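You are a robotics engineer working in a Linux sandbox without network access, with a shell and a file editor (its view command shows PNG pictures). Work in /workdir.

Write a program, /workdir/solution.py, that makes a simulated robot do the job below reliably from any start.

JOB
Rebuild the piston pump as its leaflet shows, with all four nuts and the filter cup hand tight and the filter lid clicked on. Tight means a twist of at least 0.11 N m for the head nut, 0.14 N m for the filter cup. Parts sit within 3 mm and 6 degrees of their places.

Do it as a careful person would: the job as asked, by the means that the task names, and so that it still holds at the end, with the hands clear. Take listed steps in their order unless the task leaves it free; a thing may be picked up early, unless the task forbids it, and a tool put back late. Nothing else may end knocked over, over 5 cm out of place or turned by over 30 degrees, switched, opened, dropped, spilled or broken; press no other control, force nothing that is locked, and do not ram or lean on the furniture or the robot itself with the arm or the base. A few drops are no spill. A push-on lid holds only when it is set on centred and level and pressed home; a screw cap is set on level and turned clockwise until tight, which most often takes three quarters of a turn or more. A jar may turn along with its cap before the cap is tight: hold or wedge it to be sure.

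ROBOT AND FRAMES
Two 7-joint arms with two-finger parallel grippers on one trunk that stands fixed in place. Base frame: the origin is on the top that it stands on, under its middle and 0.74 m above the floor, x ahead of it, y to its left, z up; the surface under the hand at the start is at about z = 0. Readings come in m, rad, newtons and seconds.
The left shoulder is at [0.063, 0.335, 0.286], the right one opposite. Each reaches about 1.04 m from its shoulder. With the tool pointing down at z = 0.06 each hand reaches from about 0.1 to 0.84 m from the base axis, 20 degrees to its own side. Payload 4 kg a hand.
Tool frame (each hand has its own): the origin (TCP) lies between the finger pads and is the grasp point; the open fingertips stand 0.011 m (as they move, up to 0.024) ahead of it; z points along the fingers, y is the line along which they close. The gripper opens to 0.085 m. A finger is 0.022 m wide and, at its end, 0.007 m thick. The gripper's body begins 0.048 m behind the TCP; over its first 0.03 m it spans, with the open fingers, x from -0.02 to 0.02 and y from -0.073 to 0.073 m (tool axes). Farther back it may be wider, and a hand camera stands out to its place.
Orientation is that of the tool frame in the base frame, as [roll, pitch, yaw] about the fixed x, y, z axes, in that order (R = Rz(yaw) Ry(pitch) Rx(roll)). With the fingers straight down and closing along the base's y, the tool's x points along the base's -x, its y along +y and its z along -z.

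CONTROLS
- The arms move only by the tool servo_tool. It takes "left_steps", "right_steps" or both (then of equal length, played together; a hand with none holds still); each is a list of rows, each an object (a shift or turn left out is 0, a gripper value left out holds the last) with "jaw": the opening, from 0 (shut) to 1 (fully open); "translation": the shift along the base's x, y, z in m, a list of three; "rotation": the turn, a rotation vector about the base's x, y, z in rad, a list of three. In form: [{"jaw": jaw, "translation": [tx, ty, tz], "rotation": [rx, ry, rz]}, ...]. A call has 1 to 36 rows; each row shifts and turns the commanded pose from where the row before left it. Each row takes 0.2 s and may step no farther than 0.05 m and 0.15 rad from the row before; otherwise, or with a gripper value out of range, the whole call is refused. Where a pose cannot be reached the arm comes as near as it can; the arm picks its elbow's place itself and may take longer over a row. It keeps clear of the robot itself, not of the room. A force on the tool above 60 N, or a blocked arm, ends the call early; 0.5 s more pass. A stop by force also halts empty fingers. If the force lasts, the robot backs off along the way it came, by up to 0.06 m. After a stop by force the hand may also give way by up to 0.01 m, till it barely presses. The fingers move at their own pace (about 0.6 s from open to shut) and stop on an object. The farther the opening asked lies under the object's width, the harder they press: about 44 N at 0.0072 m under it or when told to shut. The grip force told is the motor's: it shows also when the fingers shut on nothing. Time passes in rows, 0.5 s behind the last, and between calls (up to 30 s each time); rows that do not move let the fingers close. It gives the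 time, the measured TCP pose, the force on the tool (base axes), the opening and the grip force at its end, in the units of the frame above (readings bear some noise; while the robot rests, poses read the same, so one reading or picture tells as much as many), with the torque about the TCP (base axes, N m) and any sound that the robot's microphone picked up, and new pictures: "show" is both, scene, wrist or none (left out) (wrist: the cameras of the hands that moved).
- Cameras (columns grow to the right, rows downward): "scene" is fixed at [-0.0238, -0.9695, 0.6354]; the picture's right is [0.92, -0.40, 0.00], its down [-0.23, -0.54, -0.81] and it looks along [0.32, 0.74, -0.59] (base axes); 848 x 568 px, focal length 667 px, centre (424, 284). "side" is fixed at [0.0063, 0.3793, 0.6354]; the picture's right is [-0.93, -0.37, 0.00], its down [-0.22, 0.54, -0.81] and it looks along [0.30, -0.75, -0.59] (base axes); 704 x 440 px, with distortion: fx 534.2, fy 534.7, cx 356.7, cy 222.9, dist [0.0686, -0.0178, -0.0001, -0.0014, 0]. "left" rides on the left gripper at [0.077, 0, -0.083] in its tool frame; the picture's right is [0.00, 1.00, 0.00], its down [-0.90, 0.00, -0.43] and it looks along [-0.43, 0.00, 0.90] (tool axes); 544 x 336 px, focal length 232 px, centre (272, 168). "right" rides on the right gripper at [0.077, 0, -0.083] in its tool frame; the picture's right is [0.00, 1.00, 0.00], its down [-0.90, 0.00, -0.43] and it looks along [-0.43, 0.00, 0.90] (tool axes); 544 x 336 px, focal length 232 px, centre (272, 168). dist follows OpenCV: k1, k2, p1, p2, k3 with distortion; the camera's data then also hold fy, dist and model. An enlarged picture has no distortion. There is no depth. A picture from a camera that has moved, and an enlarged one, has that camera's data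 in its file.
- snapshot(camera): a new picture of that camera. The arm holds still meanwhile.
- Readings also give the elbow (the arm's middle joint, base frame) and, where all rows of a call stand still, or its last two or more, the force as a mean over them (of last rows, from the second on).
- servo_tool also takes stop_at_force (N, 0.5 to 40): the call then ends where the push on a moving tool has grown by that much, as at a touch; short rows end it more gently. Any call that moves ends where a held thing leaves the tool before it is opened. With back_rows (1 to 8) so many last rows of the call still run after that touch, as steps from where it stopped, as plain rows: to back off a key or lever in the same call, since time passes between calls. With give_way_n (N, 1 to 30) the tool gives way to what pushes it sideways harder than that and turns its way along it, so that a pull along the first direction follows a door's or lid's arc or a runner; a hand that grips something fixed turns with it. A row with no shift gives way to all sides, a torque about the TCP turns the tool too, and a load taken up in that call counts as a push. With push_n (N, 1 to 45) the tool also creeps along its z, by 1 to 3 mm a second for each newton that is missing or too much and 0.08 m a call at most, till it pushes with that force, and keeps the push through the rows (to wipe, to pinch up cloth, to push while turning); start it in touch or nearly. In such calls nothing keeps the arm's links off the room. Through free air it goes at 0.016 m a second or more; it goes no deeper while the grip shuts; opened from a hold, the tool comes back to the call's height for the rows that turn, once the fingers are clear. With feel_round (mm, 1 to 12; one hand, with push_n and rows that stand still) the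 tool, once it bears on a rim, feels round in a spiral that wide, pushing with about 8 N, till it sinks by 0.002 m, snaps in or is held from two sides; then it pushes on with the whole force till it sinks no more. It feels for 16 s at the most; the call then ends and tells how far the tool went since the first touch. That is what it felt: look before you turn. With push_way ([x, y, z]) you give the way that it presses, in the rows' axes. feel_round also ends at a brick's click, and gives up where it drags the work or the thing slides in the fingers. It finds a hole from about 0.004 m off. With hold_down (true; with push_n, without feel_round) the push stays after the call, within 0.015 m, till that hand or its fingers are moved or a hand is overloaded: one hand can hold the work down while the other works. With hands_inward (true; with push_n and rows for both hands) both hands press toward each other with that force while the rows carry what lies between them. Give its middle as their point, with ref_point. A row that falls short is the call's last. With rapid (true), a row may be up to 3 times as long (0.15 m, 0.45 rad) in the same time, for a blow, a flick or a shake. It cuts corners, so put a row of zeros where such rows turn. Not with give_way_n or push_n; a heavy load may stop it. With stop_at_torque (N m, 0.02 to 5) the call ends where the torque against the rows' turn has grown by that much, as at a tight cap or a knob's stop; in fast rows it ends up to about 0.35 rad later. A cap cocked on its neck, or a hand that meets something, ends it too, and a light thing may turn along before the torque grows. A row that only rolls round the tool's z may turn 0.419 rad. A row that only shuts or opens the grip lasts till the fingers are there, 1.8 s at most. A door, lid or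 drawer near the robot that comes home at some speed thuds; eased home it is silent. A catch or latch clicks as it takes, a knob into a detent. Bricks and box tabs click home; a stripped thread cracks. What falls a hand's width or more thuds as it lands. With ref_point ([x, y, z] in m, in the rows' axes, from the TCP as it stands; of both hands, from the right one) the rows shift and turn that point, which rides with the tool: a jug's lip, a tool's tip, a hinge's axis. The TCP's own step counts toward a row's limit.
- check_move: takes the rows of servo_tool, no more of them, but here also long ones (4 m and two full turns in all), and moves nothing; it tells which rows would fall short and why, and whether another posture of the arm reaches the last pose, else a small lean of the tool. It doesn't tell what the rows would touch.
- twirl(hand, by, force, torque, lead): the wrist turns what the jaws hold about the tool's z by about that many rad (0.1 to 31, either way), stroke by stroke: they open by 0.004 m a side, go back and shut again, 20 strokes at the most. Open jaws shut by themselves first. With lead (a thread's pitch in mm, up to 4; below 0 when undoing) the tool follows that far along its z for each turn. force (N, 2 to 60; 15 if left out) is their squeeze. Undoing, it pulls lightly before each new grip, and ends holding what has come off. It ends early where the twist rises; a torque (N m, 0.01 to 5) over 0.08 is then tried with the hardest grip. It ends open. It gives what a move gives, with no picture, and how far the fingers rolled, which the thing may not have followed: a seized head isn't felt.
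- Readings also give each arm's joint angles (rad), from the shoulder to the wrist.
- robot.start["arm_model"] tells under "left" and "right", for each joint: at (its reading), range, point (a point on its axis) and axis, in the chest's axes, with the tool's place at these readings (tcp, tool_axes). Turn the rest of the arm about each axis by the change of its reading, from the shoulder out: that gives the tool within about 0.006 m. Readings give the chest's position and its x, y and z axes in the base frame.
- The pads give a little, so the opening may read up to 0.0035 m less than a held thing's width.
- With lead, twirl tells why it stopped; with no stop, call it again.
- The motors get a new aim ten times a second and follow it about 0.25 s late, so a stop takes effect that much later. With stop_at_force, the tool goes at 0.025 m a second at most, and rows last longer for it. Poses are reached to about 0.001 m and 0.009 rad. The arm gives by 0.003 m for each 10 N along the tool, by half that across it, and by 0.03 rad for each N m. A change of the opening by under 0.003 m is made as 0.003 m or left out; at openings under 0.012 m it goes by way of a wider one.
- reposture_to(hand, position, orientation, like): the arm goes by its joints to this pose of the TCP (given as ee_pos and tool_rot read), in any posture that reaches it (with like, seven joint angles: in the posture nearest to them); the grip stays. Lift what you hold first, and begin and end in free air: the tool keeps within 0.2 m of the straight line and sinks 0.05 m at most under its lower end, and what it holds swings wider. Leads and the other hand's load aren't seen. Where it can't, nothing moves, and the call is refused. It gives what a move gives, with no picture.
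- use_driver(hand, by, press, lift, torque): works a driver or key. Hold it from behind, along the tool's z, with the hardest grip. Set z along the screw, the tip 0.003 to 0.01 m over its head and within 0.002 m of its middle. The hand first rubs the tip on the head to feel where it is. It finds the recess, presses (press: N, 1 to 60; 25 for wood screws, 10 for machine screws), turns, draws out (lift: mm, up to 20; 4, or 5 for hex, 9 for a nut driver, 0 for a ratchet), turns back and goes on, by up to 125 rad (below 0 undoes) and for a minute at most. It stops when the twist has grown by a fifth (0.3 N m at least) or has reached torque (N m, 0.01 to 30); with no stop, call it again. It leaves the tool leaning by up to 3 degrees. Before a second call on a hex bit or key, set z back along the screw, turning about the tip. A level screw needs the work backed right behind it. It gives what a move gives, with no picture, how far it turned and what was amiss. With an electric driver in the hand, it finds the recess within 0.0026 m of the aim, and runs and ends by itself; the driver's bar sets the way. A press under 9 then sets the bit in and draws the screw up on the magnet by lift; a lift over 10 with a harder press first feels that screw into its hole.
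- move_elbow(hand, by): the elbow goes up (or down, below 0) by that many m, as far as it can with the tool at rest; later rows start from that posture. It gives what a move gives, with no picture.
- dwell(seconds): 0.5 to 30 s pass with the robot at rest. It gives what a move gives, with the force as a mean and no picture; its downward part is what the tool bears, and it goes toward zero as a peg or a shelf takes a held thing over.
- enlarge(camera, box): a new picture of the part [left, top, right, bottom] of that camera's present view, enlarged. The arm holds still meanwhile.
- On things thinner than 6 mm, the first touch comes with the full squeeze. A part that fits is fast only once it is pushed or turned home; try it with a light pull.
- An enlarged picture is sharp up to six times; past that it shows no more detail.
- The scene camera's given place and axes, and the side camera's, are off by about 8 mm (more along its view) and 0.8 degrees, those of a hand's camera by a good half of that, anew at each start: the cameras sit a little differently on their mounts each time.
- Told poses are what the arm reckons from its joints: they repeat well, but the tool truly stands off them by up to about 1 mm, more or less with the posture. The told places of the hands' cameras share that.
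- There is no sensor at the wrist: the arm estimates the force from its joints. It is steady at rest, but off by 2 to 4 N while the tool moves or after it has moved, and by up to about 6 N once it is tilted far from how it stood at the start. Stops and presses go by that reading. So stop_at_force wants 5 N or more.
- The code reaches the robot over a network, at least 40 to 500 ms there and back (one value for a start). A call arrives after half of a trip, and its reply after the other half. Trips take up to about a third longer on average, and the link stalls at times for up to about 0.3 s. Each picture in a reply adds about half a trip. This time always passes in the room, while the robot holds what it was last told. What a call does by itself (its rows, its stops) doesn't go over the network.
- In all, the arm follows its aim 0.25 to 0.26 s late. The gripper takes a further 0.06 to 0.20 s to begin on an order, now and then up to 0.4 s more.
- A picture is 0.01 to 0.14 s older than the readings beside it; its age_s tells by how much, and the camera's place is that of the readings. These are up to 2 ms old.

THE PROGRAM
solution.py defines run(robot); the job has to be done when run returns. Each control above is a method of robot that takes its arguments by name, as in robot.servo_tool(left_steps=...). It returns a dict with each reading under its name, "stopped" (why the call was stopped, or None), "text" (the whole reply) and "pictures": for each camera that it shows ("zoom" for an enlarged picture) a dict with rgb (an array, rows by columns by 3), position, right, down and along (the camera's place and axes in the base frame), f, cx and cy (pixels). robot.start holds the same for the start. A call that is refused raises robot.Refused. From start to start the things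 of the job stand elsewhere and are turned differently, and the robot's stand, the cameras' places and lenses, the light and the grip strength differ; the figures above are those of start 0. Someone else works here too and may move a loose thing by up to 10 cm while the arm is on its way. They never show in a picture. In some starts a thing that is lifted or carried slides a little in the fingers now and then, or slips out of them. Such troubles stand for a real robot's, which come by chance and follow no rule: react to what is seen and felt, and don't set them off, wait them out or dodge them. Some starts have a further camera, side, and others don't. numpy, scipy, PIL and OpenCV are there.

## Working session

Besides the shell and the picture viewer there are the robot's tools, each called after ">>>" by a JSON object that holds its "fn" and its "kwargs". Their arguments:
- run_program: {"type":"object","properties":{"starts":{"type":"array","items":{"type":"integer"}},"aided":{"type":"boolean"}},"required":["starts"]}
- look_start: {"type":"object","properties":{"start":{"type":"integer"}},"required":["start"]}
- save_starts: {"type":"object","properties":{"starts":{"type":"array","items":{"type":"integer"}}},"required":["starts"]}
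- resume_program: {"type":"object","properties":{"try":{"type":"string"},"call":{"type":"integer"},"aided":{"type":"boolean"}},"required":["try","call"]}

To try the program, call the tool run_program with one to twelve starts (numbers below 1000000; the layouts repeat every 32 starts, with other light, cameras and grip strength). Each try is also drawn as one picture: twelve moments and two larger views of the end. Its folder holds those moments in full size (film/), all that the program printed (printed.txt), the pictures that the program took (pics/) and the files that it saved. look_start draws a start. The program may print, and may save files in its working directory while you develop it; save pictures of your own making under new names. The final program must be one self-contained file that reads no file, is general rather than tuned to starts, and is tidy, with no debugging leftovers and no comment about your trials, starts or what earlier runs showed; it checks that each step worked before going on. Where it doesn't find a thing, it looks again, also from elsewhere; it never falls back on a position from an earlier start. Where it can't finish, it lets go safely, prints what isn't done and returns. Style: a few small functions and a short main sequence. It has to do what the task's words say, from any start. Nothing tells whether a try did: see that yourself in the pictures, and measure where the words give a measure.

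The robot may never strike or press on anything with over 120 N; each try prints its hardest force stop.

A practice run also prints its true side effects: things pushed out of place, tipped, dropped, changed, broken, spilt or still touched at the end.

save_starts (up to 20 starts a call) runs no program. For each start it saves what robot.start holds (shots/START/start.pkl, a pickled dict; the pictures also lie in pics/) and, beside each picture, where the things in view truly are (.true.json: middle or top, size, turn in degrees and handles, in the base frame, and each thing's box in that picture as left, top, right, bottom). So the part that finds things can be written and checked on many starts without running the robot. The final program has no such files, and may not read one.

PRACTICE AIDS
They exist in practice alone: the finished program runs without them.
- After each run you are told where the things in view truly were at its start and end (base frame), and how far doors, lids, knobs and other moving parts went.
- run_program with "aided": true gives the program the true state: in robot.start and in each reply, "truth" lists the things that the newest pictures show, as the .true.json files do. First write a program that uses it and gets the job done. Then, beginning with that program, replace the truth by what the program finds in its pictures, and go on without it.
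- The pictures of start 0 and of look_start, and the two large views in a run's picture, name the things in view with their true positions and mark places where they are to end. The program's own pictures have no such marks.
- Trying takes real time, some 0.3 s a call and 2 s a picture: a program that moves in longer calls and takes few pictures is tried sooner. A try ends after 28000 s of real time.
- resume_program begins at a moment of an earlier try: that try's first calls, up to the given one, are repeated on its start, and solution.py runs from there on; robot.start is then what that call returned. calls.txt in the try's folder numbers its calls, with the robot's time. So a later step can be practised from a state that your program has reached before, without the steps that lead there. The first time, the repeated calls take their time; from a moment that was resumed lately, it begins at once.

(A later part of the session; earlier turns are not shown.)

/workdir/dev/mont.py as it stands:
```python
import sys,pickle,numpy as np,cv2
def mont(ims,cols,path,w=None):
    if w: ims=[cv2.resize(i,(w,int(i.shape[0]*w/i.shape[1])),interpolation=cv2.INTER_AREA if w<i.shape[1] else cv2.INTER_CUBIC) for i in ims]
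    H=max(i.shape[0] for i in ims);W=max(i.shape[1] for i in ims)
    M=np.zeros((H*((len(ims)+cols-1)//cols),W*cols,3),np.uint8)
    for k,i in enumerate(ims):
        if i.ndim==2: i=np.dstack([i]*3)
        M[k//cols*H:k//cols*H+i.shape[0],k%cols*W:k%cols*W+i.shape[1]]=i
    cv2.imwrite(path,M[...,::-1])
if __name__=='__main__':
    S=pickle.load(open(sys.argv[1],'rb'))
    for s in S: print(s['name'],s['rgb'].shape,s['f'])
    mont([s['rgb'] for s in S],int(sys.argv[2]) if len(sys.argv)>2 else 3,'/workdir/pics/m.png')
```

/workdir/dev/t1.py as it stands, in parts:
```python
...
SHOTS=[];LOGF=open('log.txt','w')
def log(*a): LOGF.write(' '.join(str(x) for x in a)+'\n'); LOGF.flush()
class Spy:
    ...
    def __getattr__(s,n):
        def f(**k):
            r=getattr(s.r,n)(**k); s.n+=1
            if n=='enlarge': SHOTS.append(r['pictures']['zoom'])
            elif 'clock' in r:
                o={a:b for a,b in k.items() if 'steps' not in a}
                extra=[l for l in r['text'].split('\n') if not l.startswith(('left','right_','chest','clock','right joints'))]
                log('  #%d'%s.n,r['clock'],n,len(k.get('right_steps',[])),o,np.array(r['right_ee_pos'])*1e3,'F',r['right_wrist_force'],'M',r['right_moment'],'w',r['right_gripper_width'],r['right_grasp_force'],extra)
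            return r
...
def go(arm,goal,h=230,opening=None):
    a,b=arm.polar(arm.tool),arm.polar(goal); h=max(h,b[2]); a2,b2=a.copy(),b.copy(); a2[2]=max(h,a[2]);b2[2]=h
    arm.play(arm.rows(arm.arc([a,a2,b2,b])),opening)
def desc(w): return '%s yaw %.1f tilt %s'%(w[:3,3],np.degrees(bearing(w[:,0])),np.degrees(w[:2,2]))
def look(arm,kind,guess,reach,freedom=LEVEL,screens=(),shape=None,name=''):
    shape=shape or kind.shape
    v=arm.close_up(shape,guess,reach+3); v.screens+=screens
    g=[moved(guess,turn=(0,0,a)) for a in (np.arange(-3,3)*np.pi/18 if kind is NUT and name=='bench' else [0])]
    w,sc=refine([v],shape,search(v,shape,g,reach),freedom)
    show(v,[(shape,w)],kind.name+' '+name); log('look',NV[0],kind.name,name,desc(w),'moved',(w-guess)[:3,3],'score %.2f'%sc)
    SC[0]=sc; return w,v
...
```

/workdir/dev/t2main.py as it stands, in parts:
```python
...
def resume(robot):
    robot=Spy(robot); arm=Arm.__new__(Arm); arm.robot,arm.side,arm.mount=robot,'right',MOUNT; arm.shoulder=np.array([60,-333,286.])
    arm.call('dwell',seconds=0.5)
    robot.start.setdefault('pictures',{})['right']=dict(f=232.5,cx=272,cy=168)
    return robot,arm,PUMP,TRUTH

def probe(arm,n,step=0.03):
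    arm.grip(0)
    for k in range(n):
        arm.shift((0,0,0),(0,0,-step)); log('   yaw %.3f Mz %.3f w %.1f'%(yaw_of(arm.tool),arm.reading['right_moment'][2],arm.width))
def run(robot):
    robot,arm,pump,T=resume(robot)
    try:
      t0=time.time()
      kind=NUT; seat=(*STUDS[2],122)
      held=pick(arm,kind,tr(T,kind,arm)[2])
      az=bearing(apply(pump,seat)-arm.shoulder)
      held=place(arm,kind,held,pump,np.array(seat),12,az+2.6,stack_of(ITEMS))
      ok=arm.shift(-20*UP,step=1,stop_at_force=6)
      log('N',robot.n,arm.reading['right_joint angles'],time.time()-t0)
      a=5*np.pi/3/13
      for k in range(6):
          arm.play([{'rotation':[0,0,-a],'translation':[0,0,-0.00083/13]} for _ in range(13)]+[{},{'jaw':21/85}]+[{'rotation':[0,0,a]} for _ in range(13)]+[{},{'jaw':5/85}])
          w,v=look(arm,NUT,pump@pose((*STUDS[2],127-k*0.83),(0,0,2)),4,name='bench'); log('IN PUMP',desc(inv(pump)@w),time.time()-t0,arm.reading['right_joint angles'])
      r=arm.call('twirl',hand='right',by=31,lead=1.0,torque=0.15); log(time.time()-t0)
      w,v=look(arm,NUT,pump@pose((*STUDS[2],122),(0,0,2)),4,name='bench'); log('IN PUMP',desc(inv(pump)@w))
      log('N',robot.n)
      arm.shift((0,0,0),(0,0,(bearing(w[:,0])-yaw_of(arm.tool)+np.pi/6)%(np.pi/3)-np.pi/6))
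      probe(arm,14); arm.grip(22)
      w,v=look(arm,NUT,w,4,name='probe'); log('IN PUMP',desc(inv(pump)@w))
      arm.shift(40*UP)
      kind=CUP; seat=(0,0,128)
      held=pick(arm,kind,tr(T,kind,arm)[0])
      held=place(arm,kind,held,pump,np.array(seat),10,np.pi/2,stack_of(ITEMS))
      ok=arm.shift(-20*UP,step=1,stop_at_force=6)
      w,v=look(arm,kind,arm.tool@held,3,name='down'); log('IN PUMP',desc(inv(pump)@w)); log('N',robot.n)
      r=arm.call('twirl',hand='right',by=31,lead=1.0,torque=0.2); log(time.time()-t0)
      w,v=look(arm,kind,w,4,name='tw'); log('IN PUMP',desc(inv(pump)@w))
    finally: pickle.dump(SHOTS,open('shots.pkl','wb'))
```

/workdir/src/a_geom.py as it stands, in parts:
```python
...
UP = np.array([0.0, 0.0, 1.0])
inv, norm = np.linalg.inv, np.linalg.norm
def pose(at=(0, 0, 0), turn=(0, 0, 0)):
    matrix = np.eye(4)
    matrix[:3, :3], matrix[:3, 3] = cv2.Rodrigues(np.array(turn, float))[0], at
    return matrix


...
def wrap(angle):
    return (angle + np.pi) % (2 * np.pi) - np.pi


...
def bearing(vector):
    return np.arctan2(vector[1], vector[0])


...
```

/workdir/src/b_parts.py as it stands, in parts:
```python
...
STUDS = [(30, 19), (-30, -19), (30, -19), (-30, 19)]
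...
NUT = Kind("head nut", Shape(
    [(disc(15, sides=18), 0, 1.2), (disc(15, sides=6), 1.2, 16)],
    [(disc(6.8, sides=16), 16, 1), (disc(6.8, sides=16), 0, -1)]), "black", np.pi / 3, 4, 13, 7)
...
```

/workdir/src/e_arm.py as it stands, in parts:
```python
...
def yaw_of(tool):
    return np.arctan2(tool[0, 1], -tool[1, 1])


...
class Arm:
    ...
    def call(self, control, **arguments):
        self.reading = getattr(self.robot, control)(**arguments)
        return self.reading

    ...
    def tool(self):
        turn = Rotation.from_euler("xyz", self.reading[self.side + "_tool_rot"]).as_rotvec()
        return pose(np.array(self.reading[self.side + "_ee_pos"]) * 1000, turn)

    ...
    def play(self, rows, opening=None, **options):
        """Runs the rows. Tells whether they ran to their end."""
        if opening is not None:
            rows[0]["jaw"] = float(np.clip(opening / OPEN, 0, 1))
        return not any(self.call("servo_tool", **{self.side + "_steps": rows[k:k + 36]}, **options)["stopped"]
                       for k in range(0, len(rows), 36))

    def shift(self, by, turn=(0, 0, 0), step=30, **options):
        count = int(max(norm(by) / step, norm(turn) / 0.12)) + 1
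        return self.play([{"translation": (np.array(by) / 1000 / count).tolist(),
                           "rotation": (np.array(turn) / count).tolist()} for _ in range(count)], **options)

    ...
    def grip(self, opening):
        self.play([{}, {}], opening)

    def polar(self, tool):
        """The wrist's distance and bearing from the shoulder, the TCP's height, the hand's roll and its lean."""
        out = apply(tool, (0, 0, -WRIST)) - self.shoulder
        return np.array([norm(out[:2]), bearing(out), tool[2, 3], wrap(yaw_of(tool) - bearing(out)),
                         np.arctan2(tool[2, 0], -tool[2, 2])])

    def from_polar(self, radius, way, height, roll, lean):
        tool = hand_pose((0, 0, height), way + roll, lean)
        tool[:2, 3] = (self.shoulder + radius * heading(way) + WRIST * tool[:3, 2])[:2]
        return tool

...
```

>>> {"fn": "resume_program", "kwargs": {"try": "013_start15", "call": 178}}

```text
start 15: the program ran to its end; ended at 689 s after 70 calls; force stops 0; side effects: none; picture: runs/014_start15/film.png
truly, at the start (base frame, m): finned cylinder middle [0.219, 0.023, 0.022], turned -171.0 degrees; piston middle [0.219, 0.119, 0.033], turned 96.0 degrees; valve plate middle [0.425, 0.034, 0.016], turned -56.0 degrees; disc valve middle [0.488, -0.254, 0.008], turned -159.0 degrees; disc valve middle [0.314, -0.404, 0.008], turned -40.0 degrees; cylinder head middle [0.184, -0.106, 0.018], turned -101.0 degrees; pleated filter middle [0.49, -0.42, 0.013], turned -7.0 degrees; head nut middle [0.196, -0.206, 0.008], turned 55.0 degrees; head nut middle [0.27, -0.198, 0.008], turned -97.0 degrees; head nut middle [0.48, -0.359, 0.008], turned 68.0 degrees; head nut middle [0.373, -0.313, 0.008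], turned 53.0 degrees; filter cup middle [0.463, -0.102, 0.015], turned -140.0 degrees; filter lid middle [0.399, -0.379, 0.009], turned 94.0 degrees; pump leaflet middle [0.614, -0.105, 0.133], turned -90.0 degrees; pump crankcase middle [0.338, -0.105, 0.067], turned -90.0 degrees; short plate rest middle [0.425, 0.034, 0.006], turned -56.0 degrees
truly, at the end (base frame, m): finned cylinder middle [0.33, -0.105, 0.072], turned -90.0 degrees; valve plate middle [0.33, -0.105, 0.098], turned -90.0 degrees; cylinder head middle [0.33, -0.105, 0.12], turned -90.0 degrees; pleated filter middle [0.49, -0.42, 0.013], turned -7.0 degrees; head nut middle [0.196, -0.206, 0.008], turned 55.0 degrees; head nut middle [0.27, -0.198, 0.008], turned -97.0 degrees; head nut middle [0.349, -0.135, 0.13], turned 47.0 degrees; head nut middle [0.311, -0.075, 0.131], turned 22.0 degrees; filter cup middle [0.33, -0.105, 0.144], turned 96.0 degrees; filter lid middle [0.399, -0.379, 0.009], turned 94.0 degrees; pump crankcase middle [0.338, -0.105, 0.067], turned -90.0 degrees; short plate rest middle [0.425, 0.034, 0.006], turned -56.0 degrees; pegged nut block middle [0.275, -0.283, 0.009], turned -89.0 degrees; pump leaflet middle [0.614, -0.105, 0.133], turned -90.0 degrees; piston block middle [0.395, 0.157, 0.016], turned -90.0 degrees; clutch drum middle [0.33, 0.65, 0.026], turned -90.0 degrees
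```

```bash
cd /workdir; cat runs/014_start15/log.txt | cut -c1-420 | grep -v -E "^  (held|err)|servo_tool [0-9] \{\}|^look.*held"
```

```text
  #1 553.1 dwell 0 {'seconds': 0.5} [312.3 -75.5 198.2] F [1.3, 1.9, -2.0] M [-0.05, -0.04, 0.05] w 0.0211 0.1 []
  #2 554.8 servo_tool 24 {} [ 307.3 -103.3  229.4] F [1.0, -0.1, -1.4] M [0.13, -0.19, 0.02] w 0.0253 0.1 ['right hand out of reach, approached as far as the arm can: row 5 (row 5: joint 6, 7 at its end (1 is at the shoulder); short by 0.003 m and 0.087 rad)']
look 1 head nut bench [ 271.14 -198.05    0.5 ] yaw -127.3 tilt [0. 0.] moved [ 1.14 -0.05  0.5 ] score 0.72
  #4 556.0 servo_tool 14 {} [ 307.4 -105.4  227.9] F [0.4, 3.0, -1.3] M [-0.45, -0.08, 0.03] w 0.0253 0.0 ['right hand out of reach, approached as far as the arm can: row 1 (row 1: joint 6, 7 at its end (1 is at the shoulder); short by 0.012 m and 0.105 rad)']
  #5 557.8 servo_tool 6 {'stop_at_force': 8} [ 306.9 -105.3  201.9] F [-1.4, 2.1, -1.6] M [-0.16, -0.4, 0.08] w 0.0253 0.1 []
pump [ 331.6  -105.37    0.3 ] yaw -90.1 tilt [0. 0.] [0.77 0.56 0.3 ] 0.6255719801147174
  seat z for tool 151.9670820845455 entry 163.96708208454547
  #18 571.3 servo_tool 21 {'stop_at_force': 6} [ 309.7 -132.5  158.8] F [0.9, 0.6, -1.3] M [-0.18, -0.13, -0.11] w 0.0045 0.0 ["stopped in row 14 (right hand): the force on the tool changed by as much as was asked; the commanded pose now lies on the row's line, as far along as the tool got"]
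N 18 [1.623, 1.127, 1.955, 2.164, -0.997, 1.606, -2.379] 14.119707345962524
  #19 572.9 servo_tool 30 {} [ 309.1 -133.7  157.9] F [1.1, 2.4, -1.4] M [-0.37, -0.2, 0.09] w 0.0045 0.0 ['right hand out of reach, approached as far as the arm can: row 3 (row 3: joint 6, 7 at its end (1 is at the shoulder); short by 0.002 m and 0.279 rad)']
look 6 head nut bench [ 314.06 -133.85  126.53] yaw 1.4 tilt [0. 0.] moved [ 2.28  2.05 -0.47] score 0.23
IN PUMP [ 27.94 -16.73 126.53] yaw 91.5 tilt [0. 0.] 16.51797103881836 [1.442, 1.461, 2.264, 2.169, -1.049, 2.051, -3.061]
  #21 574.0 servo_tool 30 {} [ 309.6 -135.1  158.2] F [1.2, 2.9, -0.3] M [-0.61, -0.23, -0.07] w 0.0045 0.7 ['right hand out of reach, approached as far as the arm can: row 1 (row 1: joint 6, 7 at its end (1 is at the shoulder); short by 0.001 m and 0.401 rad)']
look 7 head nut bench [ 314.7  -133.7   127.33] yaw 12.9 tilt [0. 0.] moved [2.92 2.2  1.16] score 0.53
IN PUMP [ 27.79 -16.09 127.33] yaw 102.9 tilt [0. 0.] 19.254634141921997 [1.436, 1.457, 2.262, 2.171, -1.047, 2.049, -3.061]
  #23 575.1 servo_tool 30 {} [ 309.1 -135.9  158.7] F [0.9, 3.4, -0.4] M [-0.53, -0.21, -0.1] w 0.0048 0.4 ['right hand out of reach, approached as far as the arm can: row 1 (row 1: joint 6, 7 at its end (1 is at the shoulder); short by 0.001 m and 0.401 rad)']
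look 8 head nut bench [ 317.   -135.07  124.26] yaw 30.5 tilt [0. 0.] moved [ 5.21  0.83 -1.08] score 0.09
IN PUMP [ 29.16 -13.79 124.26] yaw 120.5 tilt [0. 0.] 22.749098777770996 [1.436, 1.456, 2.264, 2.173, -1.045, 2.047, -3.06]
  #25 576.3 servo_tool 30 {} [ 308.8 -136.4  158.7] F [1.1, 4.4, 2.7] M [-0.51, -0.21, -0.07] w 0.0048 0.4 ['right hand out of reach, approached as far as the arm can: row 1 (row 1: joint 6, 7 at its end (1 is at the shoulder); short by 0.001 m and 0.401 rad)']
look 9 head nut bench [ 316.7  -137.28  123.44] yaw 25.7 tilt [0. 0.] moved [ 4.92 -1.38 -1.07] score 0.23
IN PUMP [ 31.37 -14.08 123.44] yaw 115.8 tilt [0. 0.] 26.13309955596924 [1.436, 1.456, 2.265, 2.175, -1.044, 2.049, -3.063]
  #27 577.4 servo_tool 30 {} [ 307.9 -137.9  158.6] F [-0.4, 3.7, 3.5] M [-0.28, -0.24, 0.02] w 0.0048 0.1 ['right hand out of reach, approached as far as the arm can: row 1 (row 1: joint 6, 7 at its end (1 is at the shoulder); short by 0.001 m and 0.401 rad)']
look 10 head nut bench [ 312.75 -138.74  123.26] yaw -7.3 tilt [0. 0.] moved [ 0.96 -2.84 -0.42] score 0.08
IN PUMP [ 32.84 -18.03 123.26] yaw 82.7 tilt [0. 0.] 29.249449968338013 [1.435, 1.454, 2.267, 2.182, -1.04, 2.047, -3.063]
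  #29 578.5 servo_tool 30 {} [ 308.4 -138.7  158.4] F [-1.3, 3.4, 3.8] M [-0.17, -0.34, -0.09] w 0.0048 0.7 ['right hand out of reach, approached as far as the arm can: row 1 (row 1: joint 6, 7 at its end (1 is at the shoulder); short by 0.001 m and 0.401 rad)']
look 11 head nut bench [ 314.26 -140.56  120.86] yaw 0.2 tilt [0. 0.] moved [ 2.47 -4.66 -1.99] score 0.07
IN PUMP [ 34.66 -16.52 120.86] yaw 90.3 tilt [0. 0.] 32.46327757835388 [1.429, 1.452, 2.267, 2.185, -1.038, 2.046, -3.065]
  #31 581.2 twirl 0 {'hand': 'right', 'by': 31, 'lead': 1.0, 'torque': 0.15} [ 308.5 -138.6  158.4] F [1.1, 0.7, 0.2] M [-0.07, -0.04, -0.08] w 0.0 26.4 ['fingers rolled: 0.0', 'strokes: 0', 'stopped: the jaws are shut, and hold nothing']
35.75695443153381
look 12 head nut bench [ 309.74 -139.94  121.07] yaw -0.3 tilt [0. 0.] moved [-2.05 -4.03 -0.93] score 0.12
IN PUMP [ 34.04 -21.04 121.07] yaw 89.8 tilt [0. 0.]
N 32
   yaw 2.285 Mz 0.090 w 0.0
   yaw 2.276 Mz 0.150 w 0.0
   yaw 2.267 Mz -0.080 w 0.0
   yaw 2.258 Mz 0.100 w 0.0
   yaw 2.250 Mz 0.160 w 0.0
   yaw 2.241 Mz 0.040 w 0.0
   yaw 2.232 Mz -0.040 w 0.0
   yaw 2.227 Mz 0.030 w 0.0
   yaw 2.218 Mz -0.170 w 0.0
   yaw 2.209 Mz -0.110 w 0.0
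   yaw 2.200 Mz 0.040 w 0.0
   yaw 2.191 Mz 0.040 w 0.0
   yaw 2.182 Mz -0.130 w 0.0
   yaw 2.175 Mz -0.130 w 0.0
look 13 head nut probe [ 311.69 -140.4   118.94] yaw 3.0 tilt [0. 0.] moved [ 1.95 -0.46 -2.13] score 0.26
IN PUMP [ 34.5  -19.09 118.94] yaw 93.1 tilt [0. 0.]
  #52 599.0 servo_tool 29 {} [ 294.9 -168.   218.5] F [-0.1, 0.6, -2.9] M [-0.01, -0.24, -0.14] w 0.0621 0.0 ['right hand out of reach, approached as far as the arm can: row 1 (row 1: joint 6, 7 at its end (1 is at the shoulder); short by 0.012 m and 0.017 rad)']
look 14 filter cup bench [ 464.7  -102.46    0.08] yaw -140.8 tilt [0. 0.] moved [ 1.7  -0.46  0.08] score 0.62
  #54 604.9 servo_tool 25 {} [465.2 -99.5  60.9] F [0.3, 2.3, -1.3] M [-0.25, -0.18, 0.12] w 0.0616 0.1 []
  #55 606.8 servo_tool 6 {'stop_at_force': 8} [ 464.8 -100.4   35.4] F [0.5, -0.9, -0.4] M [0.39, -0.2, 0.09] w 0.0616 0.1 []
  #58 615.6 servo_tool 26 {} [ 331.  -167.4  184.6] F [0.5, 1.2, -2.1] M [-0.16, -0.35, 0.13] w 0.0496 32.0 []
pump [ 331.63 -105.9     0.19] yaw -90.1 tilt [0. 0.] [0.8  0.03 0.19] 0.5193992972844573
  seat z for tool 163.59045627777493 entry 173.59045627777493
  #67 623.3 servo_tool 21 {'stop_at_force': 6} [ 331.  -105.7  168.8] F [-1.9, -0.2, -2.7] M [0.1, -0.53, 0.14] w 0.0496 32.0 ["stopped in row 12 (right hand): the force on the tool changed by as much as was asked; the commanded pose now lies on the row's line, as far along as the tool got"]
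look 19 filter cup down [ 331.28 -105.9   132.99] yaw 16.7 tilt [0.34 0.06] moved [ 0.27 -0.78 -0.41] score 0.62
IN PUMP [ -0.04   0.45 132.99] yaw 106.8 tilt [-0.07  0.34]
N 68
  #69 689.1 twirl 0 {'hand': 'right', 'by': 31, 'lead': 1.0, 'torque': 0.2} [ 330.7 -104.6  164.7] F [0.2, -0.3, -1.9] M [-0.04, -0.32, -0.03] w 0.0736 0.1 ['fingers rolled: 17.453', 'strokes: 6']
195.54464387893677
look 20 filter cup tw [ 327.49 -106.09  133.06] yaw 17.5 tilt [0.34 0.07] moved [-3.79 -0.19  0.07] score 0.28
IN PUMP [  0.16  -3.34 133.06] yaw 107.6 tilt [-0.07  0.34]
```

```bash
cd /workdir; python - <<'E'
s=open('src/e_arm.py').read()
s=s.replace('''    def from_polar(''','''    def station(self):
        """The present pose in polar form, with the roll counted as the last joint stands."""
        here, joint = self.polar(self.tool), self.reading[self.side + "_joint angles"][6]
        here[3] = joint + wrap(here[3] - joint)
        return here

    def from_polar(''')
open('src/e_arm.py','w').write(s)
s=open('dev/t1.py').read()
s=s.replace("a,b=arm.polar(arm.tool),arm.polar(goal)","a,b=arm.station(),arm.polar(goal)").replace("'w',r['right_gripper_width']","'q',r['right_joint angles'],'w',r['right_gripper_width']")
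open('dev/t1.py','w').write(s)
s=open('dev/t2main.py').read()
s=s.replace("by=31,lead=1.0,torque=0.2); log(time.time()-t0)\n      w,v=look(arm,kind,w,4,name='tw')","by=31,lead=1.5,torque=0.2); r=arm.call('twirl',hand='right',by=31,lead=1.5,torque=0.2); log(time.time()-t0)\n      w,v=look(arm,kind,pump@pose(seat),4,name='tw')")
open('dev/t2main.py','w').write(s)
E
cat src/a_geom.py src/b_parts.py src/c_fit.py src/e_arm.py dev/t1.py dev/state15.py dev/t2main.py > solution.py
```

```text
(no output)
```

>>> {"fn": "resume_program", "kwargs": {"try": "013_start15", "call": 178}}

```text
start 15: the program ran to its end; ended at 843 s after 72 calls; force stops 0; side effects: none; picture: runs/015_start15/film.png
truly, at the start (base frame, m): finned cylinder middle [0.219, 0.023, 0.022], turned -171.0 degrees; piston middle [0.219, 0.119, 0.033], turned 96.0 degrees; valve plate middle [0.425, 0.034, 0.016], turned -56.0 degrees; disc valve middle [0.488, -0.254, 0.008], turned -159.0 degrees; disc valve middle [0.314, -0.404, 0.008], turned -40.0 degrees; cylinder head middle [0.184, -0.106, 0.018], turned -101.0 degrees; pleated filter middle [0.49, -0.42, 0.013], turned -7.0 degrees; head nut middle [0.196, -0.206, 0.008], turned 55.0 degrees; head nut middle [0.27, -0.198, 0.008], turned -97.0 degrees; head nut middle [0.48, -0.359, 0.008], turned 68.0 degrees; head nut middle [0.373, -0.313, 0.008], turned 53.0 degrees; filter cup middle [0.463, -0.102, 0.015], turned -140.0 degrees; filter lid middle [0.399, -0.379, 0.009], turned 94.0 degrees; pump leaflet middle [0.614, -0.105, 0.133], turned -90.0 degrees; pump crankcase middle [0.338, -0.105, 0.067], turned -90.0 degrees; short plate rest middle [0.425, 0.034, 0.006], turned -56.0 degrees
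truly, at the end (base frame, m): finned cylinder middle [0.329, -0.106, 0.072], turned -89.0 degrees; valve plate middle [0.329, -0.106, 0.098], turned -89.0 degrees; cylinder head middle [0.329, -0.106, 0.12], turned -89.0 degrees; pleated filter middle [0.49, -0.42, 0.013], turned -7.0 degrees; head nut middle [0.196, -0.206, 0.008], turned 55.0 degrees; head nut middle [0.27, -0.198, 0.008], turned -97.0 degrees; head nut middle [0.349, -0.136, 0.13], turned 48.0 degrees; head nut middle [0.309, -0.077, 0.131], turned 23.0 degrees; filter cup middle [0.329, -0.106, 0.143], turned 22.0 degrees; filter lid middle [0.399, -0.379, 0.009], turned 94.0 degrees; pump crankcase middle [0.337, -0.106, 0.067], turned -89.0 degrees; short plate rest middle [0.425, 0.034, 0.006], turned -56.0 degrees; pegged nut block middle [0.275, -0.283, 0.009], turned -89.0 degrees; pump leaflet middle [0.614, -0.105, 0.133], turned -90.0 degrees; piston block middle [0.395, 0.157, 0.016], turned -90.0 degrees; clutch drum middle [0.33, 0.65, 0.026], turned -90.0 degrees
```

```bash
cd /workdir; cat runs/015_start15/log.txt | cut -c1-420 | grep -v -E "^  (held|err)|servo_tool [0-9] \{\}|^look.*held"
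```

```text
  #1 553.1 dwell 0 {'seconds': 0.5} [312.3 -75.5 198.2] F [1.3, 1.9, -2.0] M [-0.05, -0.04, 0.05] q [1.765, 0.862, 1.758, 1.986, -0.866, 1.443, -3.063] w 0.0211 0.1 []
  #2 560.4 servo_tool 32 {} [ 270.3 -197.7   90.1] F [0.7, -0.2, -1.7] M [0.06, -0.19, -0.01] q [2.974, -0.401, 2.325, 2.454, 0.641, 0.494, -0.784] w 0.0253 0.0 []
look 1 head nut bench [ 270.26 -199.69   -0.35] yaw -127.1 tilt [0. 0.] moved [ 0.26 -1.69 -0.35] score 0.79
  #5 564.0 servo_tool 6 {'stop_at_force': 8} [ 270.  -198.9   46.2] F [0.0, 1.3, -1.1] M [-0.18, -0.2, -0.03] q [2.964, -0.648, 2.236, 2.517, 1.25, 0.522, -0.89] w 0.0253 0.0 ["stopped in row 5 (right hand): the force on the tool changed by as much as was asked; the commanded pose now lies on the row's line, as far along as the tool got"]
  #8 572.2 servo_tool 23 {} [ 371.7 -128.4  180.7] F [0.2, 2.8, -2.7] M [-0.3, -0.26, 0.1] q [2.813, -1.091, 1.356, 1.965, 1.042, 1.569, 1.573] w 0.0045 0.1 []
pump [ 330.76 -106.1    -0.7 ] yaw -90.1 tilt [0. 0.] [-0.07 -0.17 -0.7 ] 0.47949431906135737
  seat z for tool 150.366097396366 entry 162.366097396366
  #18 580.7 servo_tool 21 {'stop_at_force': 6} [ 310.1 -144.   157.5] F [0.5, 1.4, 0.2] M [-0.29, -0.06, -0.12] q [2.798, -1.066, 1.325, 2.185, 1.026, 1.459, 1.393] w 0.0045 0.1 ["stopped in row 12 (right hand): the force on the tool changed by as much as was asked; the commanded pose now lies on the row's line, as far along as the tool got"]
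N 18 [2.798, -1.066, 1.325, 2.185, 1.026, 1.459, 1.393] 23.938496589660645
  #19 592.0 servo_tool 30 {} [ 309.7 -142.5  157.6] F [0.0, 3.7, 2.9] M [-0.26, -0.2, -0.04] q [2.885, -1.279, 1.15, 2.182, 1.087, 1.714, 1.241] w 0.0061 0.5 []
look 6 head nut bench [ 308.14 -138.93  130.24] yaw 21.5 tilt [0. 0.] moved [-3.64 -3.03  3.24] score 0.09
IN PUMP [ 33.03 -22.64 130.24] yaw 111.5 tilt [0. 0.] 41.74475169181824 [2.885, -1.279, 1.15, 2.182, 1.087, 1.714, 1.241]
  #21 603.7 servo_tool 30 {} [ 310.2 -141.3  157.6] F [1.0, 5.2, 5.7] M [-0.05, 0.08, -0.07] q [2.887, -1.279, 1.15, 2.18, 1.089, 1.714, 1.241] w 0.0056 2.0 []
look 7 head nut bench [ 314.9  -137.6   125.65] yaw 8.2 tilt [0. 0.] moved [ 3.12 -1.7  -0.52] score 0.34
IN PUMP [ 31.69 -15.88 125.65] yaw 98.3 tilt [0. 0.] 61.397809982299805 [2.887, -1.279, 1.15, 2.18, 1.089, 1.714, 1.241]
  #23 615.0 servo_tool 30 {} [ 309.2 -137.8  153.3] F [-0.3, 14.1, -3.9] M [0.17, -0.03, 0.12] q [2.897, -1.295, 1.15, 2.187, 1.105, 1.714, 1.23] w 0.0072 6.8 []
look 8 head nut bench [ 307.61 -139.    124.6 ] yaw 52.5 tilt [0. 0.] moved [-4.17 -3.1  -0.74] score 0.25
IN PUMP [ 33.1  -23.17 124.6 ] yaw 142.6 tilt [0. 0.] 81.6480541229248 [2.897, -1.295, 1.15, 2.187, 1.105, 1.714, 1.23]
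  #25 626.4 servo_tool 30 {} [ 308.8 -138.1  153. ] F [-1.4, 14.3, -2.6] M [0.09, -0.29, 0.02] q [2.899, -1.292, 1.154, 2.189, 1.105, 1.712, 1.225] w 0.0072 5.7 []
look 9 head nut bench [ 307.29 -138.64  124.21] yaw -2.2 tilt [0. 0.] moved [-4.49 -2.74 -0.3 ] score 0.32
IN PUMP [ 32.75 -23.49 124.21] yaw 87.9 tilt [0. 0.] 99.95555067062378 [2.899, -1.292, 1.154, 2.189, 1.105, 1.712, 1.225]
  #27 637.6 servo_tool 30 {} [ 309.4 -138.5  151.2] F [-0.5, 15.2, -1.8] M [-0.05, -0.12, 0.06] q [2.896, -1.3, 1.152, 2.192, 1.11, 1.712, 1.229] w 0.0072 5.6 []
look 10 head nut bench [ 308.27 -139.1   122.41] yaw -5.5 tilt [0. 0.] moved [-3.52 -3.2  -1.27] score 0.32
IN PUMP [ 33.2  -22.51 122.41] yaw 84.6 tilt [0. 0.] 120.05691027641296 [2.896, -1.3, 1.152, 2.192, 1.11, 1.712, 1.229]
  #29 649.0 servo_tool 30 {} [ 309.  -138.8  150. ] F [0.6, 13.9, -3.5] M [-0.06, 0.15, 0.03] q [2.901, -1.3, 1.159, 2.19, 1.108, 1.716, 1.223] w 0.0077 5.9 []
look 11 head nut bench [ 313.1 -136.3  124.4] yaw -3.4 tilt [0. 0.] moved [ 1.32 -0.4   1.55] score 0.41
IN PUMP [ 30.39 -17.68 124.4 ] yaw 86.7 tilt [0. 0.] 142.58796739578247 [2.901, -1.3, 1.159, 2.19, 1.108, 1.716, 1.223]
  #31 712.5 twirl 0 {'hand': 'right', 'by': 31, 'lead': 1.0, 'torque': 0.15} [ 310.2 -136.   150.6] F [-0.2, 0.7, -2.0] M [-0.01, -0.19, -0.06] q [2.974, -0.384, 2.176, 2.169, 0.428, 0.801, -2.723] w 0.0128 0.1 ['fingers rolled: 14.312', 'strokes: 5']
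297.0245680809021
look 12 head nut bench [ 315.35 -135.56  120.27] yaw 35.8 tilt [0. 0.] moved [ 3.57  0.34 -1.73] score 0.27
IN PUMP [ 29.65 -15.43 120.27] yaw 125.9 tilt [0. 0.]
N 32
   yaw -1.499 Mz 0.030 w 5.6
   yaw -1.527 Mz -0.060 w 5.6
   yaw -1.564 Mz 0.060 w 5.6
   yaw -1.595 Mz 0.020 w 5.6
   yaw -1.620 Mz -0.040 w 5.6
   yaw -1.649 Mz 0.090 w 5.6
   yaw -1.677 Mz 0.030 w 5.6
   yaw -1.712 Mz 0.030 w 5.6
   yaw -1.742 Mz -0.030 w 5.6
   yaw -1.772 Mz 0.020 w 5.6
   yaw -1.797 Mz 0.030 w 5.1
   yaw -1.833 Mz -0.020 w 5.1
   yaw -1.864 Mz 0.070 w 5.6
   yaw -1.892 Mz 0.080 w 5.6
look 13 head nut probe [ 315.28 -139.43  120.88] yaw 37.2 tilt [0. 0.] moved [-0.07 -3.87  0.61] score 0.24
IN PUMP [ 33.52 -15.5  120.88] yaw 127.3 tilt [0. 0.]
  #52 732.0 servo_tool 10 {} [ 463.3 -101.7   94.6] F [0.3, 0.7, -2.2] M [-0.04, -0.11, -0.02] q [3.06, -0.801, 2.241, 1.773, 0.763, 0.956, -2.316] w 0.0621 0.0 []
look 14 filter cup bench [ 462.96 -103.29   -1.24] yaw -139.3 tilt [0. 0.] moved [-0.04 -1.29 -1.24] score 0.69
  #55 735.1 servo_tool 6 {'stop_at_force': 8} [ 462.4 -103.    33.7] F [-1.1, 1.9, -1.3] M [-0.19, -0.44, 0.13] q [3.067, -0.935, 2.251, 1.819, 0.948, 0.881, -2.463] w 0.0621 0.1 []
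  #58 744.2 servo_tool 26 {} [ 331.1 -165.8  183.6] F [-0.8, 1.2, -1.6] M [-0.22, -0.33, 0.02] q [2.721, -1.077, 1.248, 2.121, 0.988, 1.566, -0.208] w 0.0496 31.8 []
pump [ 330.48 -106.63    0.37] yaw -90.4 tilt [0. 0.] [-0.35 -0.7   0.37] 0.2619637855553801
  seat z for tool 163.1206328974498 entry 173.1206328974498
  #68 752.6 servo_tool 21 {'stop_at_force': 6} [ 329.1 -106.2  167.1] F [0.3, 1.0, -0.5] M [0.22, 0.14, -0.01] q [2.902, -1.075, 1.368, 2.054, 1.04, 1.506, -0.278] w 0.0496 32.0 ["stopped in row 12 (right hand): the force on the tool changed by as much as was asked; the commanded pose now lies on the row's line, as far along as the tool got"]
look 19 filter cup down [ 329.75 -107.42  132.17] yaw 16.0 tilt [-0.07  0.19] moved [ 0.45 -0.72 -0.17] score 0.62
IN PUMP [  1.49  -1.08 132.17] yaw 106.1 tilt [-0.19 -0.07]
N 69
  #70 816.4 twirl 0 {'hand': 'right', 'by': 31, 'lead': 1.5, 'torque': 0.2} [ 329.3 -106.5  164.8] F [0.9, -0.5, 0.1] M [0.2, -0.13, -0.1] q [3.06, -0.41, 2.201, 2.065, 0.438, 0.866, -2.686] w 0.0736 0.0 ['fingers rolled: 15.708', 'strokes: 6']
  #71 843.0 twirl 0 {'hand': 'right', 'by': 31, 'lead': 1.5, 'torque': 0.2} [ 329.2 -106.   164.7] F [0.8, -0.7, -0.9] M [0.17, -0.12, -0.13] q [2.922, -0.578, 1.89, 2.058, 0.672, 1.004, -1.824] w 0.0739 0.0 ['fingers rolled: 2.496', 'strokes: 3', 'stopped: the twist at the wrist rose to the torque asked for']
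510.9138240814209
look 20 filter cup tw [ 329.69 -107.26  127.08] yaw -88.9 tilt [0. 0.] moved [-1.14 -1.33 -0.92] score 0.75
IN PUMP [  1.33  -1.14 127.08] yaw 1.2 tilt [0. 0.]
```

```bash
cd /workdir; sed -n 170,175p runs/013_start15/calls.txt; python - <<'E'
s=open('dev/t1.py').read()
s=s.replace("'q',r['right_joint angles']","'q',r['right_joint angles'],'el',r['right_elbow']")
open('dev/t1.py','w').write(s)
s=open('dev/t2main.py').read()
s=s[:s.index('def probe(')]+'''
def mz(arm,n=8):
    v=[arm.robot.r.dwell(seconds=0.5)['right_moment'][2] for _ in range(n)]; return 'Mz %.3f sd %.3f'%(np.mean(v),np.std(v))
def probe(arm,kind,w,n,step):
    arm.grip(0); held=inv(arm.tool)@w
    for k in range(n):
        if k: arm.shift((0,0,0),(0,0,-step))
        w,v=look(arm,kind,arm.tool@held,2,name='probe')
        log('   tool yaw %.3f thing yaw %.3f z %.2f w %.1f'%(yaw_of(v.tool),bearing(w[:,0]),w[2,3],arm.width),mz(arm))
def roll(a,lead=0):
    n=int(abs(a)/0.41)+1
    return [{'rotation':[0,0,a/n],'translation':[0,0,a/n/2/np.pi*lead/1000]} for _ in range(n)]
def run(robot):
    robot,arm,pump,T=resume(robot)
    try:
      t0=time.time(); done=0
      while done<5*2*np.pi:
          a=arm.station()[3]+2.6; done+=a; last=done>=10*np.pi
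          arm.play(roll(-a,1)+[{'jaw':20/85}]+roll((4 if last else 5)*np.pi/3)+([] if last else [{'jaw':5/85}]))
          w,v=look(arm,NUT,pump@pose((*STUDS[1],128-done/6.28),(0,0,2)),3,name='bench'); log('IN PUMP',desc(inv(pump)@w),done,time.time()-t0)
      for k in range(5):
          r=arm.call('twirl',hand='right',by=np.pi,lead=1.0,torque=0.15); log(time.time()-t0,r['stopped'])
          if 'stopped' in r['text']: break
          arm.play(roll(np.pi))
      w,v=look(arm,NUT,pump@pose((*STUDS[1],122),(0,0,2)),4,name='bench'); log('IN PUMP',desc(inv(pump)@w))
      log('N',robot.n)
      arm.shift((0,0,0),(0,0,(bearing(w[:,0])-yaw_of(arm.tool)+np.pi/6)%(np.pi/3)-np.pi/6))
      probe(arm,NUT,w,14,0.04); arm.grip(22)
      w,v=look(arm,NUT,w,4,name='bench'); log('IN PUMP',desc(inv(pump)@w))
      arm.shift(40*UP)
    finally: pickle.dump(SHOTS,open('shots.pkl','wb'))
'''
open('dev/t2main.py','w').write(s)
E
cat src/a_geom.py src/b_parts.py src/c_fit.py src/e_arm.py dev/t1.py dev/state15.py dev/t2main.py > solution.py
```

```text
170 407.9 s servo_tool
171 408.0 s enlarge
172 408.9 s servo_tool
173 412.2 s servo_tool
174 478.2 s twirl
175 478.3 s enlarge
```

>>> {"fn": "resume_program", "kwargs": {"try": "013_start15", "call": 173}}

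```text
start 15: the program ran to its end; ended at 670 s after 165 calls; force stops 0; side effects: none; picture: runs/016_start15/film.png
truly, at the start (base frame, m): finned cylinder middle [0.219, 0.023, 0.022], turned -171.0 degrees; piston middle [0.219, 0.119, 0.033], turned 96.0 degrees; valve plate middle [0.425, 0.034, 0.016], turned -56.0 degrees; disc valve middle [0.488, -0.254, 0.008], turned -159.0 degrees; disc valve middle [0.314, -0.404, 0.008], turned -40.0 degrees; cylinder head middle [0.184, -0.106, 0.018], turned -101.0 degrees; pleated filter middle [0.49, -0.42, 0.013], turned -7.0 degrees; head nut middle [0.196, -0.206, 0.008], turned 55.0 degrees; head nut middle [0.27, -0.198, 0.008], turned -97.0 degrees; head nut middle [0.48, -0.359, 0.008], turned 68.0 degrees; head nut middle [0.373, -0.313, 0.008], turned 53.0 degrees; filter cup middle [0.463, -0.102, 0.015], turned -140.0 degrees; filter lid middle [0.399, -0.379, 0.009], turned 94.0 degrees; pump leaflet middle [0.614, -0.105, 0.133], turned -90.0 degrees; pump crankcase middle [0.338, -0.105, 0.067], turned -90.0 degrees; short plate rest middle [0.425, 0.034, 0.006], turned -56.0 degrees
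truly, at the end (base frame, m): finned cylinder middle [0.324, -0.095, 0.072], turned -100.0 degrees; valve plate middle [0.324, -0.095, 0.098], turned -100.0 degrees; cylinder head middle [0.324, -0.095, 0.12], turned -100.0 degrees; pleated filter middle [0.49, -0.42, 0.013], turned -7.0 degrees; head nut middle [0.196, -0.206, 0.008], turned 55.0 degrees; head nut middle [0.27, -0.198, 0.008], turned -97.0 degrees; head nut middle [0.337, -0.128, 0.13], turned 37.0 degrees; head nut middle [0.309, -0.063, 0.131], turned -15.0 degrees; filter cup middle [0.463, -0.102, 0.015], turned -140.0 degrees; filter lid middle [0.399, -0.379, 0.009], turned 94.0 degrees; pump crankcase middle [0.331, -0.097, 0.067], turned -99.0 degrees; short plate rest middle [0.425, 0.034, 0.006], turned -56.0 degrees; pegged nut block middle [0.275, -0.283, 0.009], turned -89.0 degrees; piston block middle [0.395, 0.157, 0.016], turned -90.0 degrees; pump leaflet middle [0.614, -0.105, 0.133], turned -90.0 degrees; spring bolt middle [0.298, 0.254, 0.018], turned -90.0 degrees
```

```bash
cd /workdir; cat runs/016_start15/log.txt | cut -c1-420 | grep -v -E "^  (held|err)|servo_tool [12] \{\}.*\[\]$|^look"
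```

```text
  #1 413.3 dwell 0 {'seconds': 0.5} [311.5 -75.4 159.1] F [0.6, 1.6, -2.4] M [-0.14, -0.25, 0.01] q [0.536, 0.337, -0.319, 2.011, 0.14, 0.813, 0.637] el [0.1812, -0.265, 0.6838] w 0.0128 26.3 []
  #2 421.6 servo_tool 24 {} [312.2 -75.2 158.1] F [0.1, 1.5, -1.4] M [-0.04, -0.46, 0.07] q [-0.08, 0.979, -1.604, 1.99, 1.012, 1.37, 1.574] el [0.4042, -0.3701, 0.526] w 0.0131 24.3 []
IN PUMP [-29.82 -18.64 126.21] yaw 107.8 tilt [0. 0.] 3.3734559291236654 10.995180606842041
  #4 431.3 servo_tool 28 {} [312.2 -75.4 156.8] F [1.0, 2.7, 1.0] M [0.02, -0.03, -0.11] q [-0.08, 0.983, -1.604, 1.995, 1.018, 1.368, 1.569] el [0.404, -0.37, 0.5249] w 0.0128 25.2 []
IN PUMP [-29.65 -18.54 125.51] yaw 107.3 tilt [0. 0.] 8.611066273404822 24.82500720024109
  #6 440.9 servo_tool 28 {} [312.4 -75.3 155.5] F [2.2, 1.4, -0.6] M [-0.05, -0.03, -0.02] q [-0.08, 0.986, -1.602, 1.995, 1.021, 1.367, 1.571] el [0.405, -0.3702, 0.523] w 0.0131 24.6 []
IN PUMP [-29.75 -18.49 124.62] yaw 108.4 tilt [0. 0.] 13.84881577044063 39.38747811317444
  #8 450.8 servo_tool 28 {} [312.2 -75.4 154.4] F [1.3, 2.3, -1.1] M [-0.06, -0.11, 0.08] q [-0.082, 0.916, -1.534, 1.998, 0.977, 1.29, 1.616] el [0.3879, -0.3679, 0.547] w 0.0131 24.3 []
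IN PUMP [-29.66 -18.62 123.84] yaw 107.9 tilt [0. 0.] 19.090838650579727 53.85218071937561
  #10 460.4 servo_tool 28 {} [312.5 -75.2 153.3] F [3.0, 2.2, 0.5] M [-0.13, 0.16, 0.02] q [-0.075, 1.019, -1.627, 1.995, 1.042, 1.398, 1.546] el [0.4129, -0.369, 0.5121] w 0.0128 24.4 []
IN PUMP [-29.73 -18.73 123.17] yaw 107.0 tilt [0. 0.] 24.326750314003345 69.50364971160889
  #12 469.9 servo_tool 28 {} [312.1 -75.4 152.3] F [0.2, 2.6, -3.0] M [-0.27, -0.18, 0.0] q [-0.075, 1.021, -1.627, 1.998, 1.045, 1.398, 1.541] el [0.414, -0.368, 0.5111] w 0.0128 24.7 []
IN PUMP [-29.69 -18.4  122.21] yaw 106.6 tilt [0. 0.] 29.564955239186396 90.22157406806946
  #14 477.9 servo_tool 25 {} [314.3 -73.3 152.9] F [3.1, 2.5, -0.6] M [-0.07, -0.28, -0.11] q [-0.077, 0.829, -1.438, 2.004, 0.922, 1.185, 0.639] el [0.3639, -0.3638, 0.575] w 0.0203 1.3 []
IN PUMP [-26.56 -20.12 122.89] yaw 82.1 tilt [0. 0.] 34.80275446033551 116.8263328075409
  #16 487.9 twirl 0 {'hand': 'right', 'by': 3.141592653589793, 'lead': 1.0, 'torque': 0.15} [301.2 -57.4 152.9] F [-0.3, 2.2, -1.0] M [-0.3, -0.22, 0.09] q [0.682, 0.356, -0.209, 1.995, 0.101, 0.81, -1.71] el [0.1759, -0.2431, 0.6811] w 0.0211 0.0 ['fingers rolled: 3.142', 'strokes: 2']
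140.8637683391571 None
  #17 491.1 servo_tool 8 {} [301.7 -56.4 153. ] F [-0.1, 0.3, -0.5] M [0.05, -0.1, -0.08] q [-0.023, 0.977, -1.576, 1.986, 1.019, 1.339, 0.483] el [0.4049, -0.3501, 0.527] w 0.0211 0.1 []
  #18 501.7 twirl 0 {'hand': 'right', 'by': 3.141592653589793, 'lead': 1.0, 'torque': 0.15} [318.9 -71.4 152.9] F [-1.2, -0.1, -1.5] M [0.15, -0.28, -0.11] q [0.607, 0.353, -0.222, 2.002, 0.105, 0.792, -1.646] el [0.1811, -0.2531, 0.6811] w 0.0211 0.0 ['fingers rolled: 3.142', 'strokes: 2']
169.95752143859863 None
  #19 505.0 servo_tool 8 {} [319.3 -70.7 153.1] F [-0.8, -0.2, -1.8] M [0.23, -0.36, -0.01] q [-0.068, 1.023, -1.609, 1.967, 1.04, 1.401, 0.518] el [0.4139, -0.3661, 0.5111] w 0.0211 0.1 []
  #20 524.1 twirl 0 {'hand': 'right', 'by': 3.141592653589793, 'lead': 1.0, 'torque': 0.15} [306.1 -66.5 152.5] F [2.3, 1.0, -3.2] M [-0.11, 0.05, 0.05] q [0.058, 0.616, -1.112, 1.969, 0.649, 1.004, -0.75] el [0.299, -0.325, 0.632] w 0.0211 0.2 ['fingers rolled: 2.705', 'strokes: 3', 'stopped: the twist at the wrist rose to the torque asked for']
216.4720597267151 the twist at the wrist rose to the torque asked for
IN PUMP [-27.57 -15.73 122.21] yaw 134.8 tilt [0. 0.]
N 21
   tool yaw 0.782 thing yaw 0.642 z 123.03 w 12.8 Mz -0.036 sd 0.005
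   tool yaw 0.747 thing yaw 0.596 z 123.79 w 12.8 Mz -0.094 sd 0.007
   tool yaw 0.709 thing yaw 0.821 z 122.91 w 12.8 Mz -0.038 sd 0.004
   tool yaw 0.668 thing yaw 0.573 z 123.22 w 13.1 Mz 0.016 sd 0.005
   tool yaw 0.622 thing yaw 0.562 z 122.92 w 13.1 Mz 0.004 sd 0.005
   tool yaw 0.589 thing yaw 0.552 z 123.06 w 13.1 Mz 0.057 sd 0.004
   tool yaw 0.544 thing yaw 0.507 z 122.34 w 13.1 Mz 0.068 sd 0.004
   tool yaw 0.505 thing yaw 0.288 z 123.60 w 13.1 Mz -0.069 sd 0.003
   tool yaw 0.471 thing yaw 0.422 z 121.81 w 13.1 Mz 0.152 sd 0.004
   tool yaw 0.426 thing yaw 0.367 z 121.84 w 13.1 Mz 0.092 sd 0.004
   tool yaw 0.384 thing yaw 0.396 z 122.47 w 13.1 Mz 0.151 sd 0.003
   tool yaw 0.351 thing yaw 0.510 z 122.73 w 13.1 Mz -0.087 sd 0.004
   tool yaw 0.308 thing yaw 0.358 z 123.49 w 13.1 Mz -0.140 sd 0.005
   tool yaw 0.266 thing yaw 0.244 z 123.25 w 13.1 Mz 0.035 sd 0.005
IN PUMP [-26.57 -19.86 122.87] yaw 130.5 tilt [0. 0.]
```

```bash
cd /workdir; python - <<'E'
import sys,glob; sys.path.insert(0,'dev')
from mont import *
ims=[cv2.imread('runs/016_start15/v%03d.jpg'%i)[...,::-1] for i in (1,4,6,7,8,9,15,22,23)]
mont(ims,3,'pics/m.png')
E
ls runs/016_start15/film
```

```text
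00_321s.png
01_389s.png
02_412s.png
03_441s.png
04_470s.png
05_502s.png
06_529s.png
07_557s.png
08_587s.png
09_619s.png
10_651s.png
11_670s.png
```

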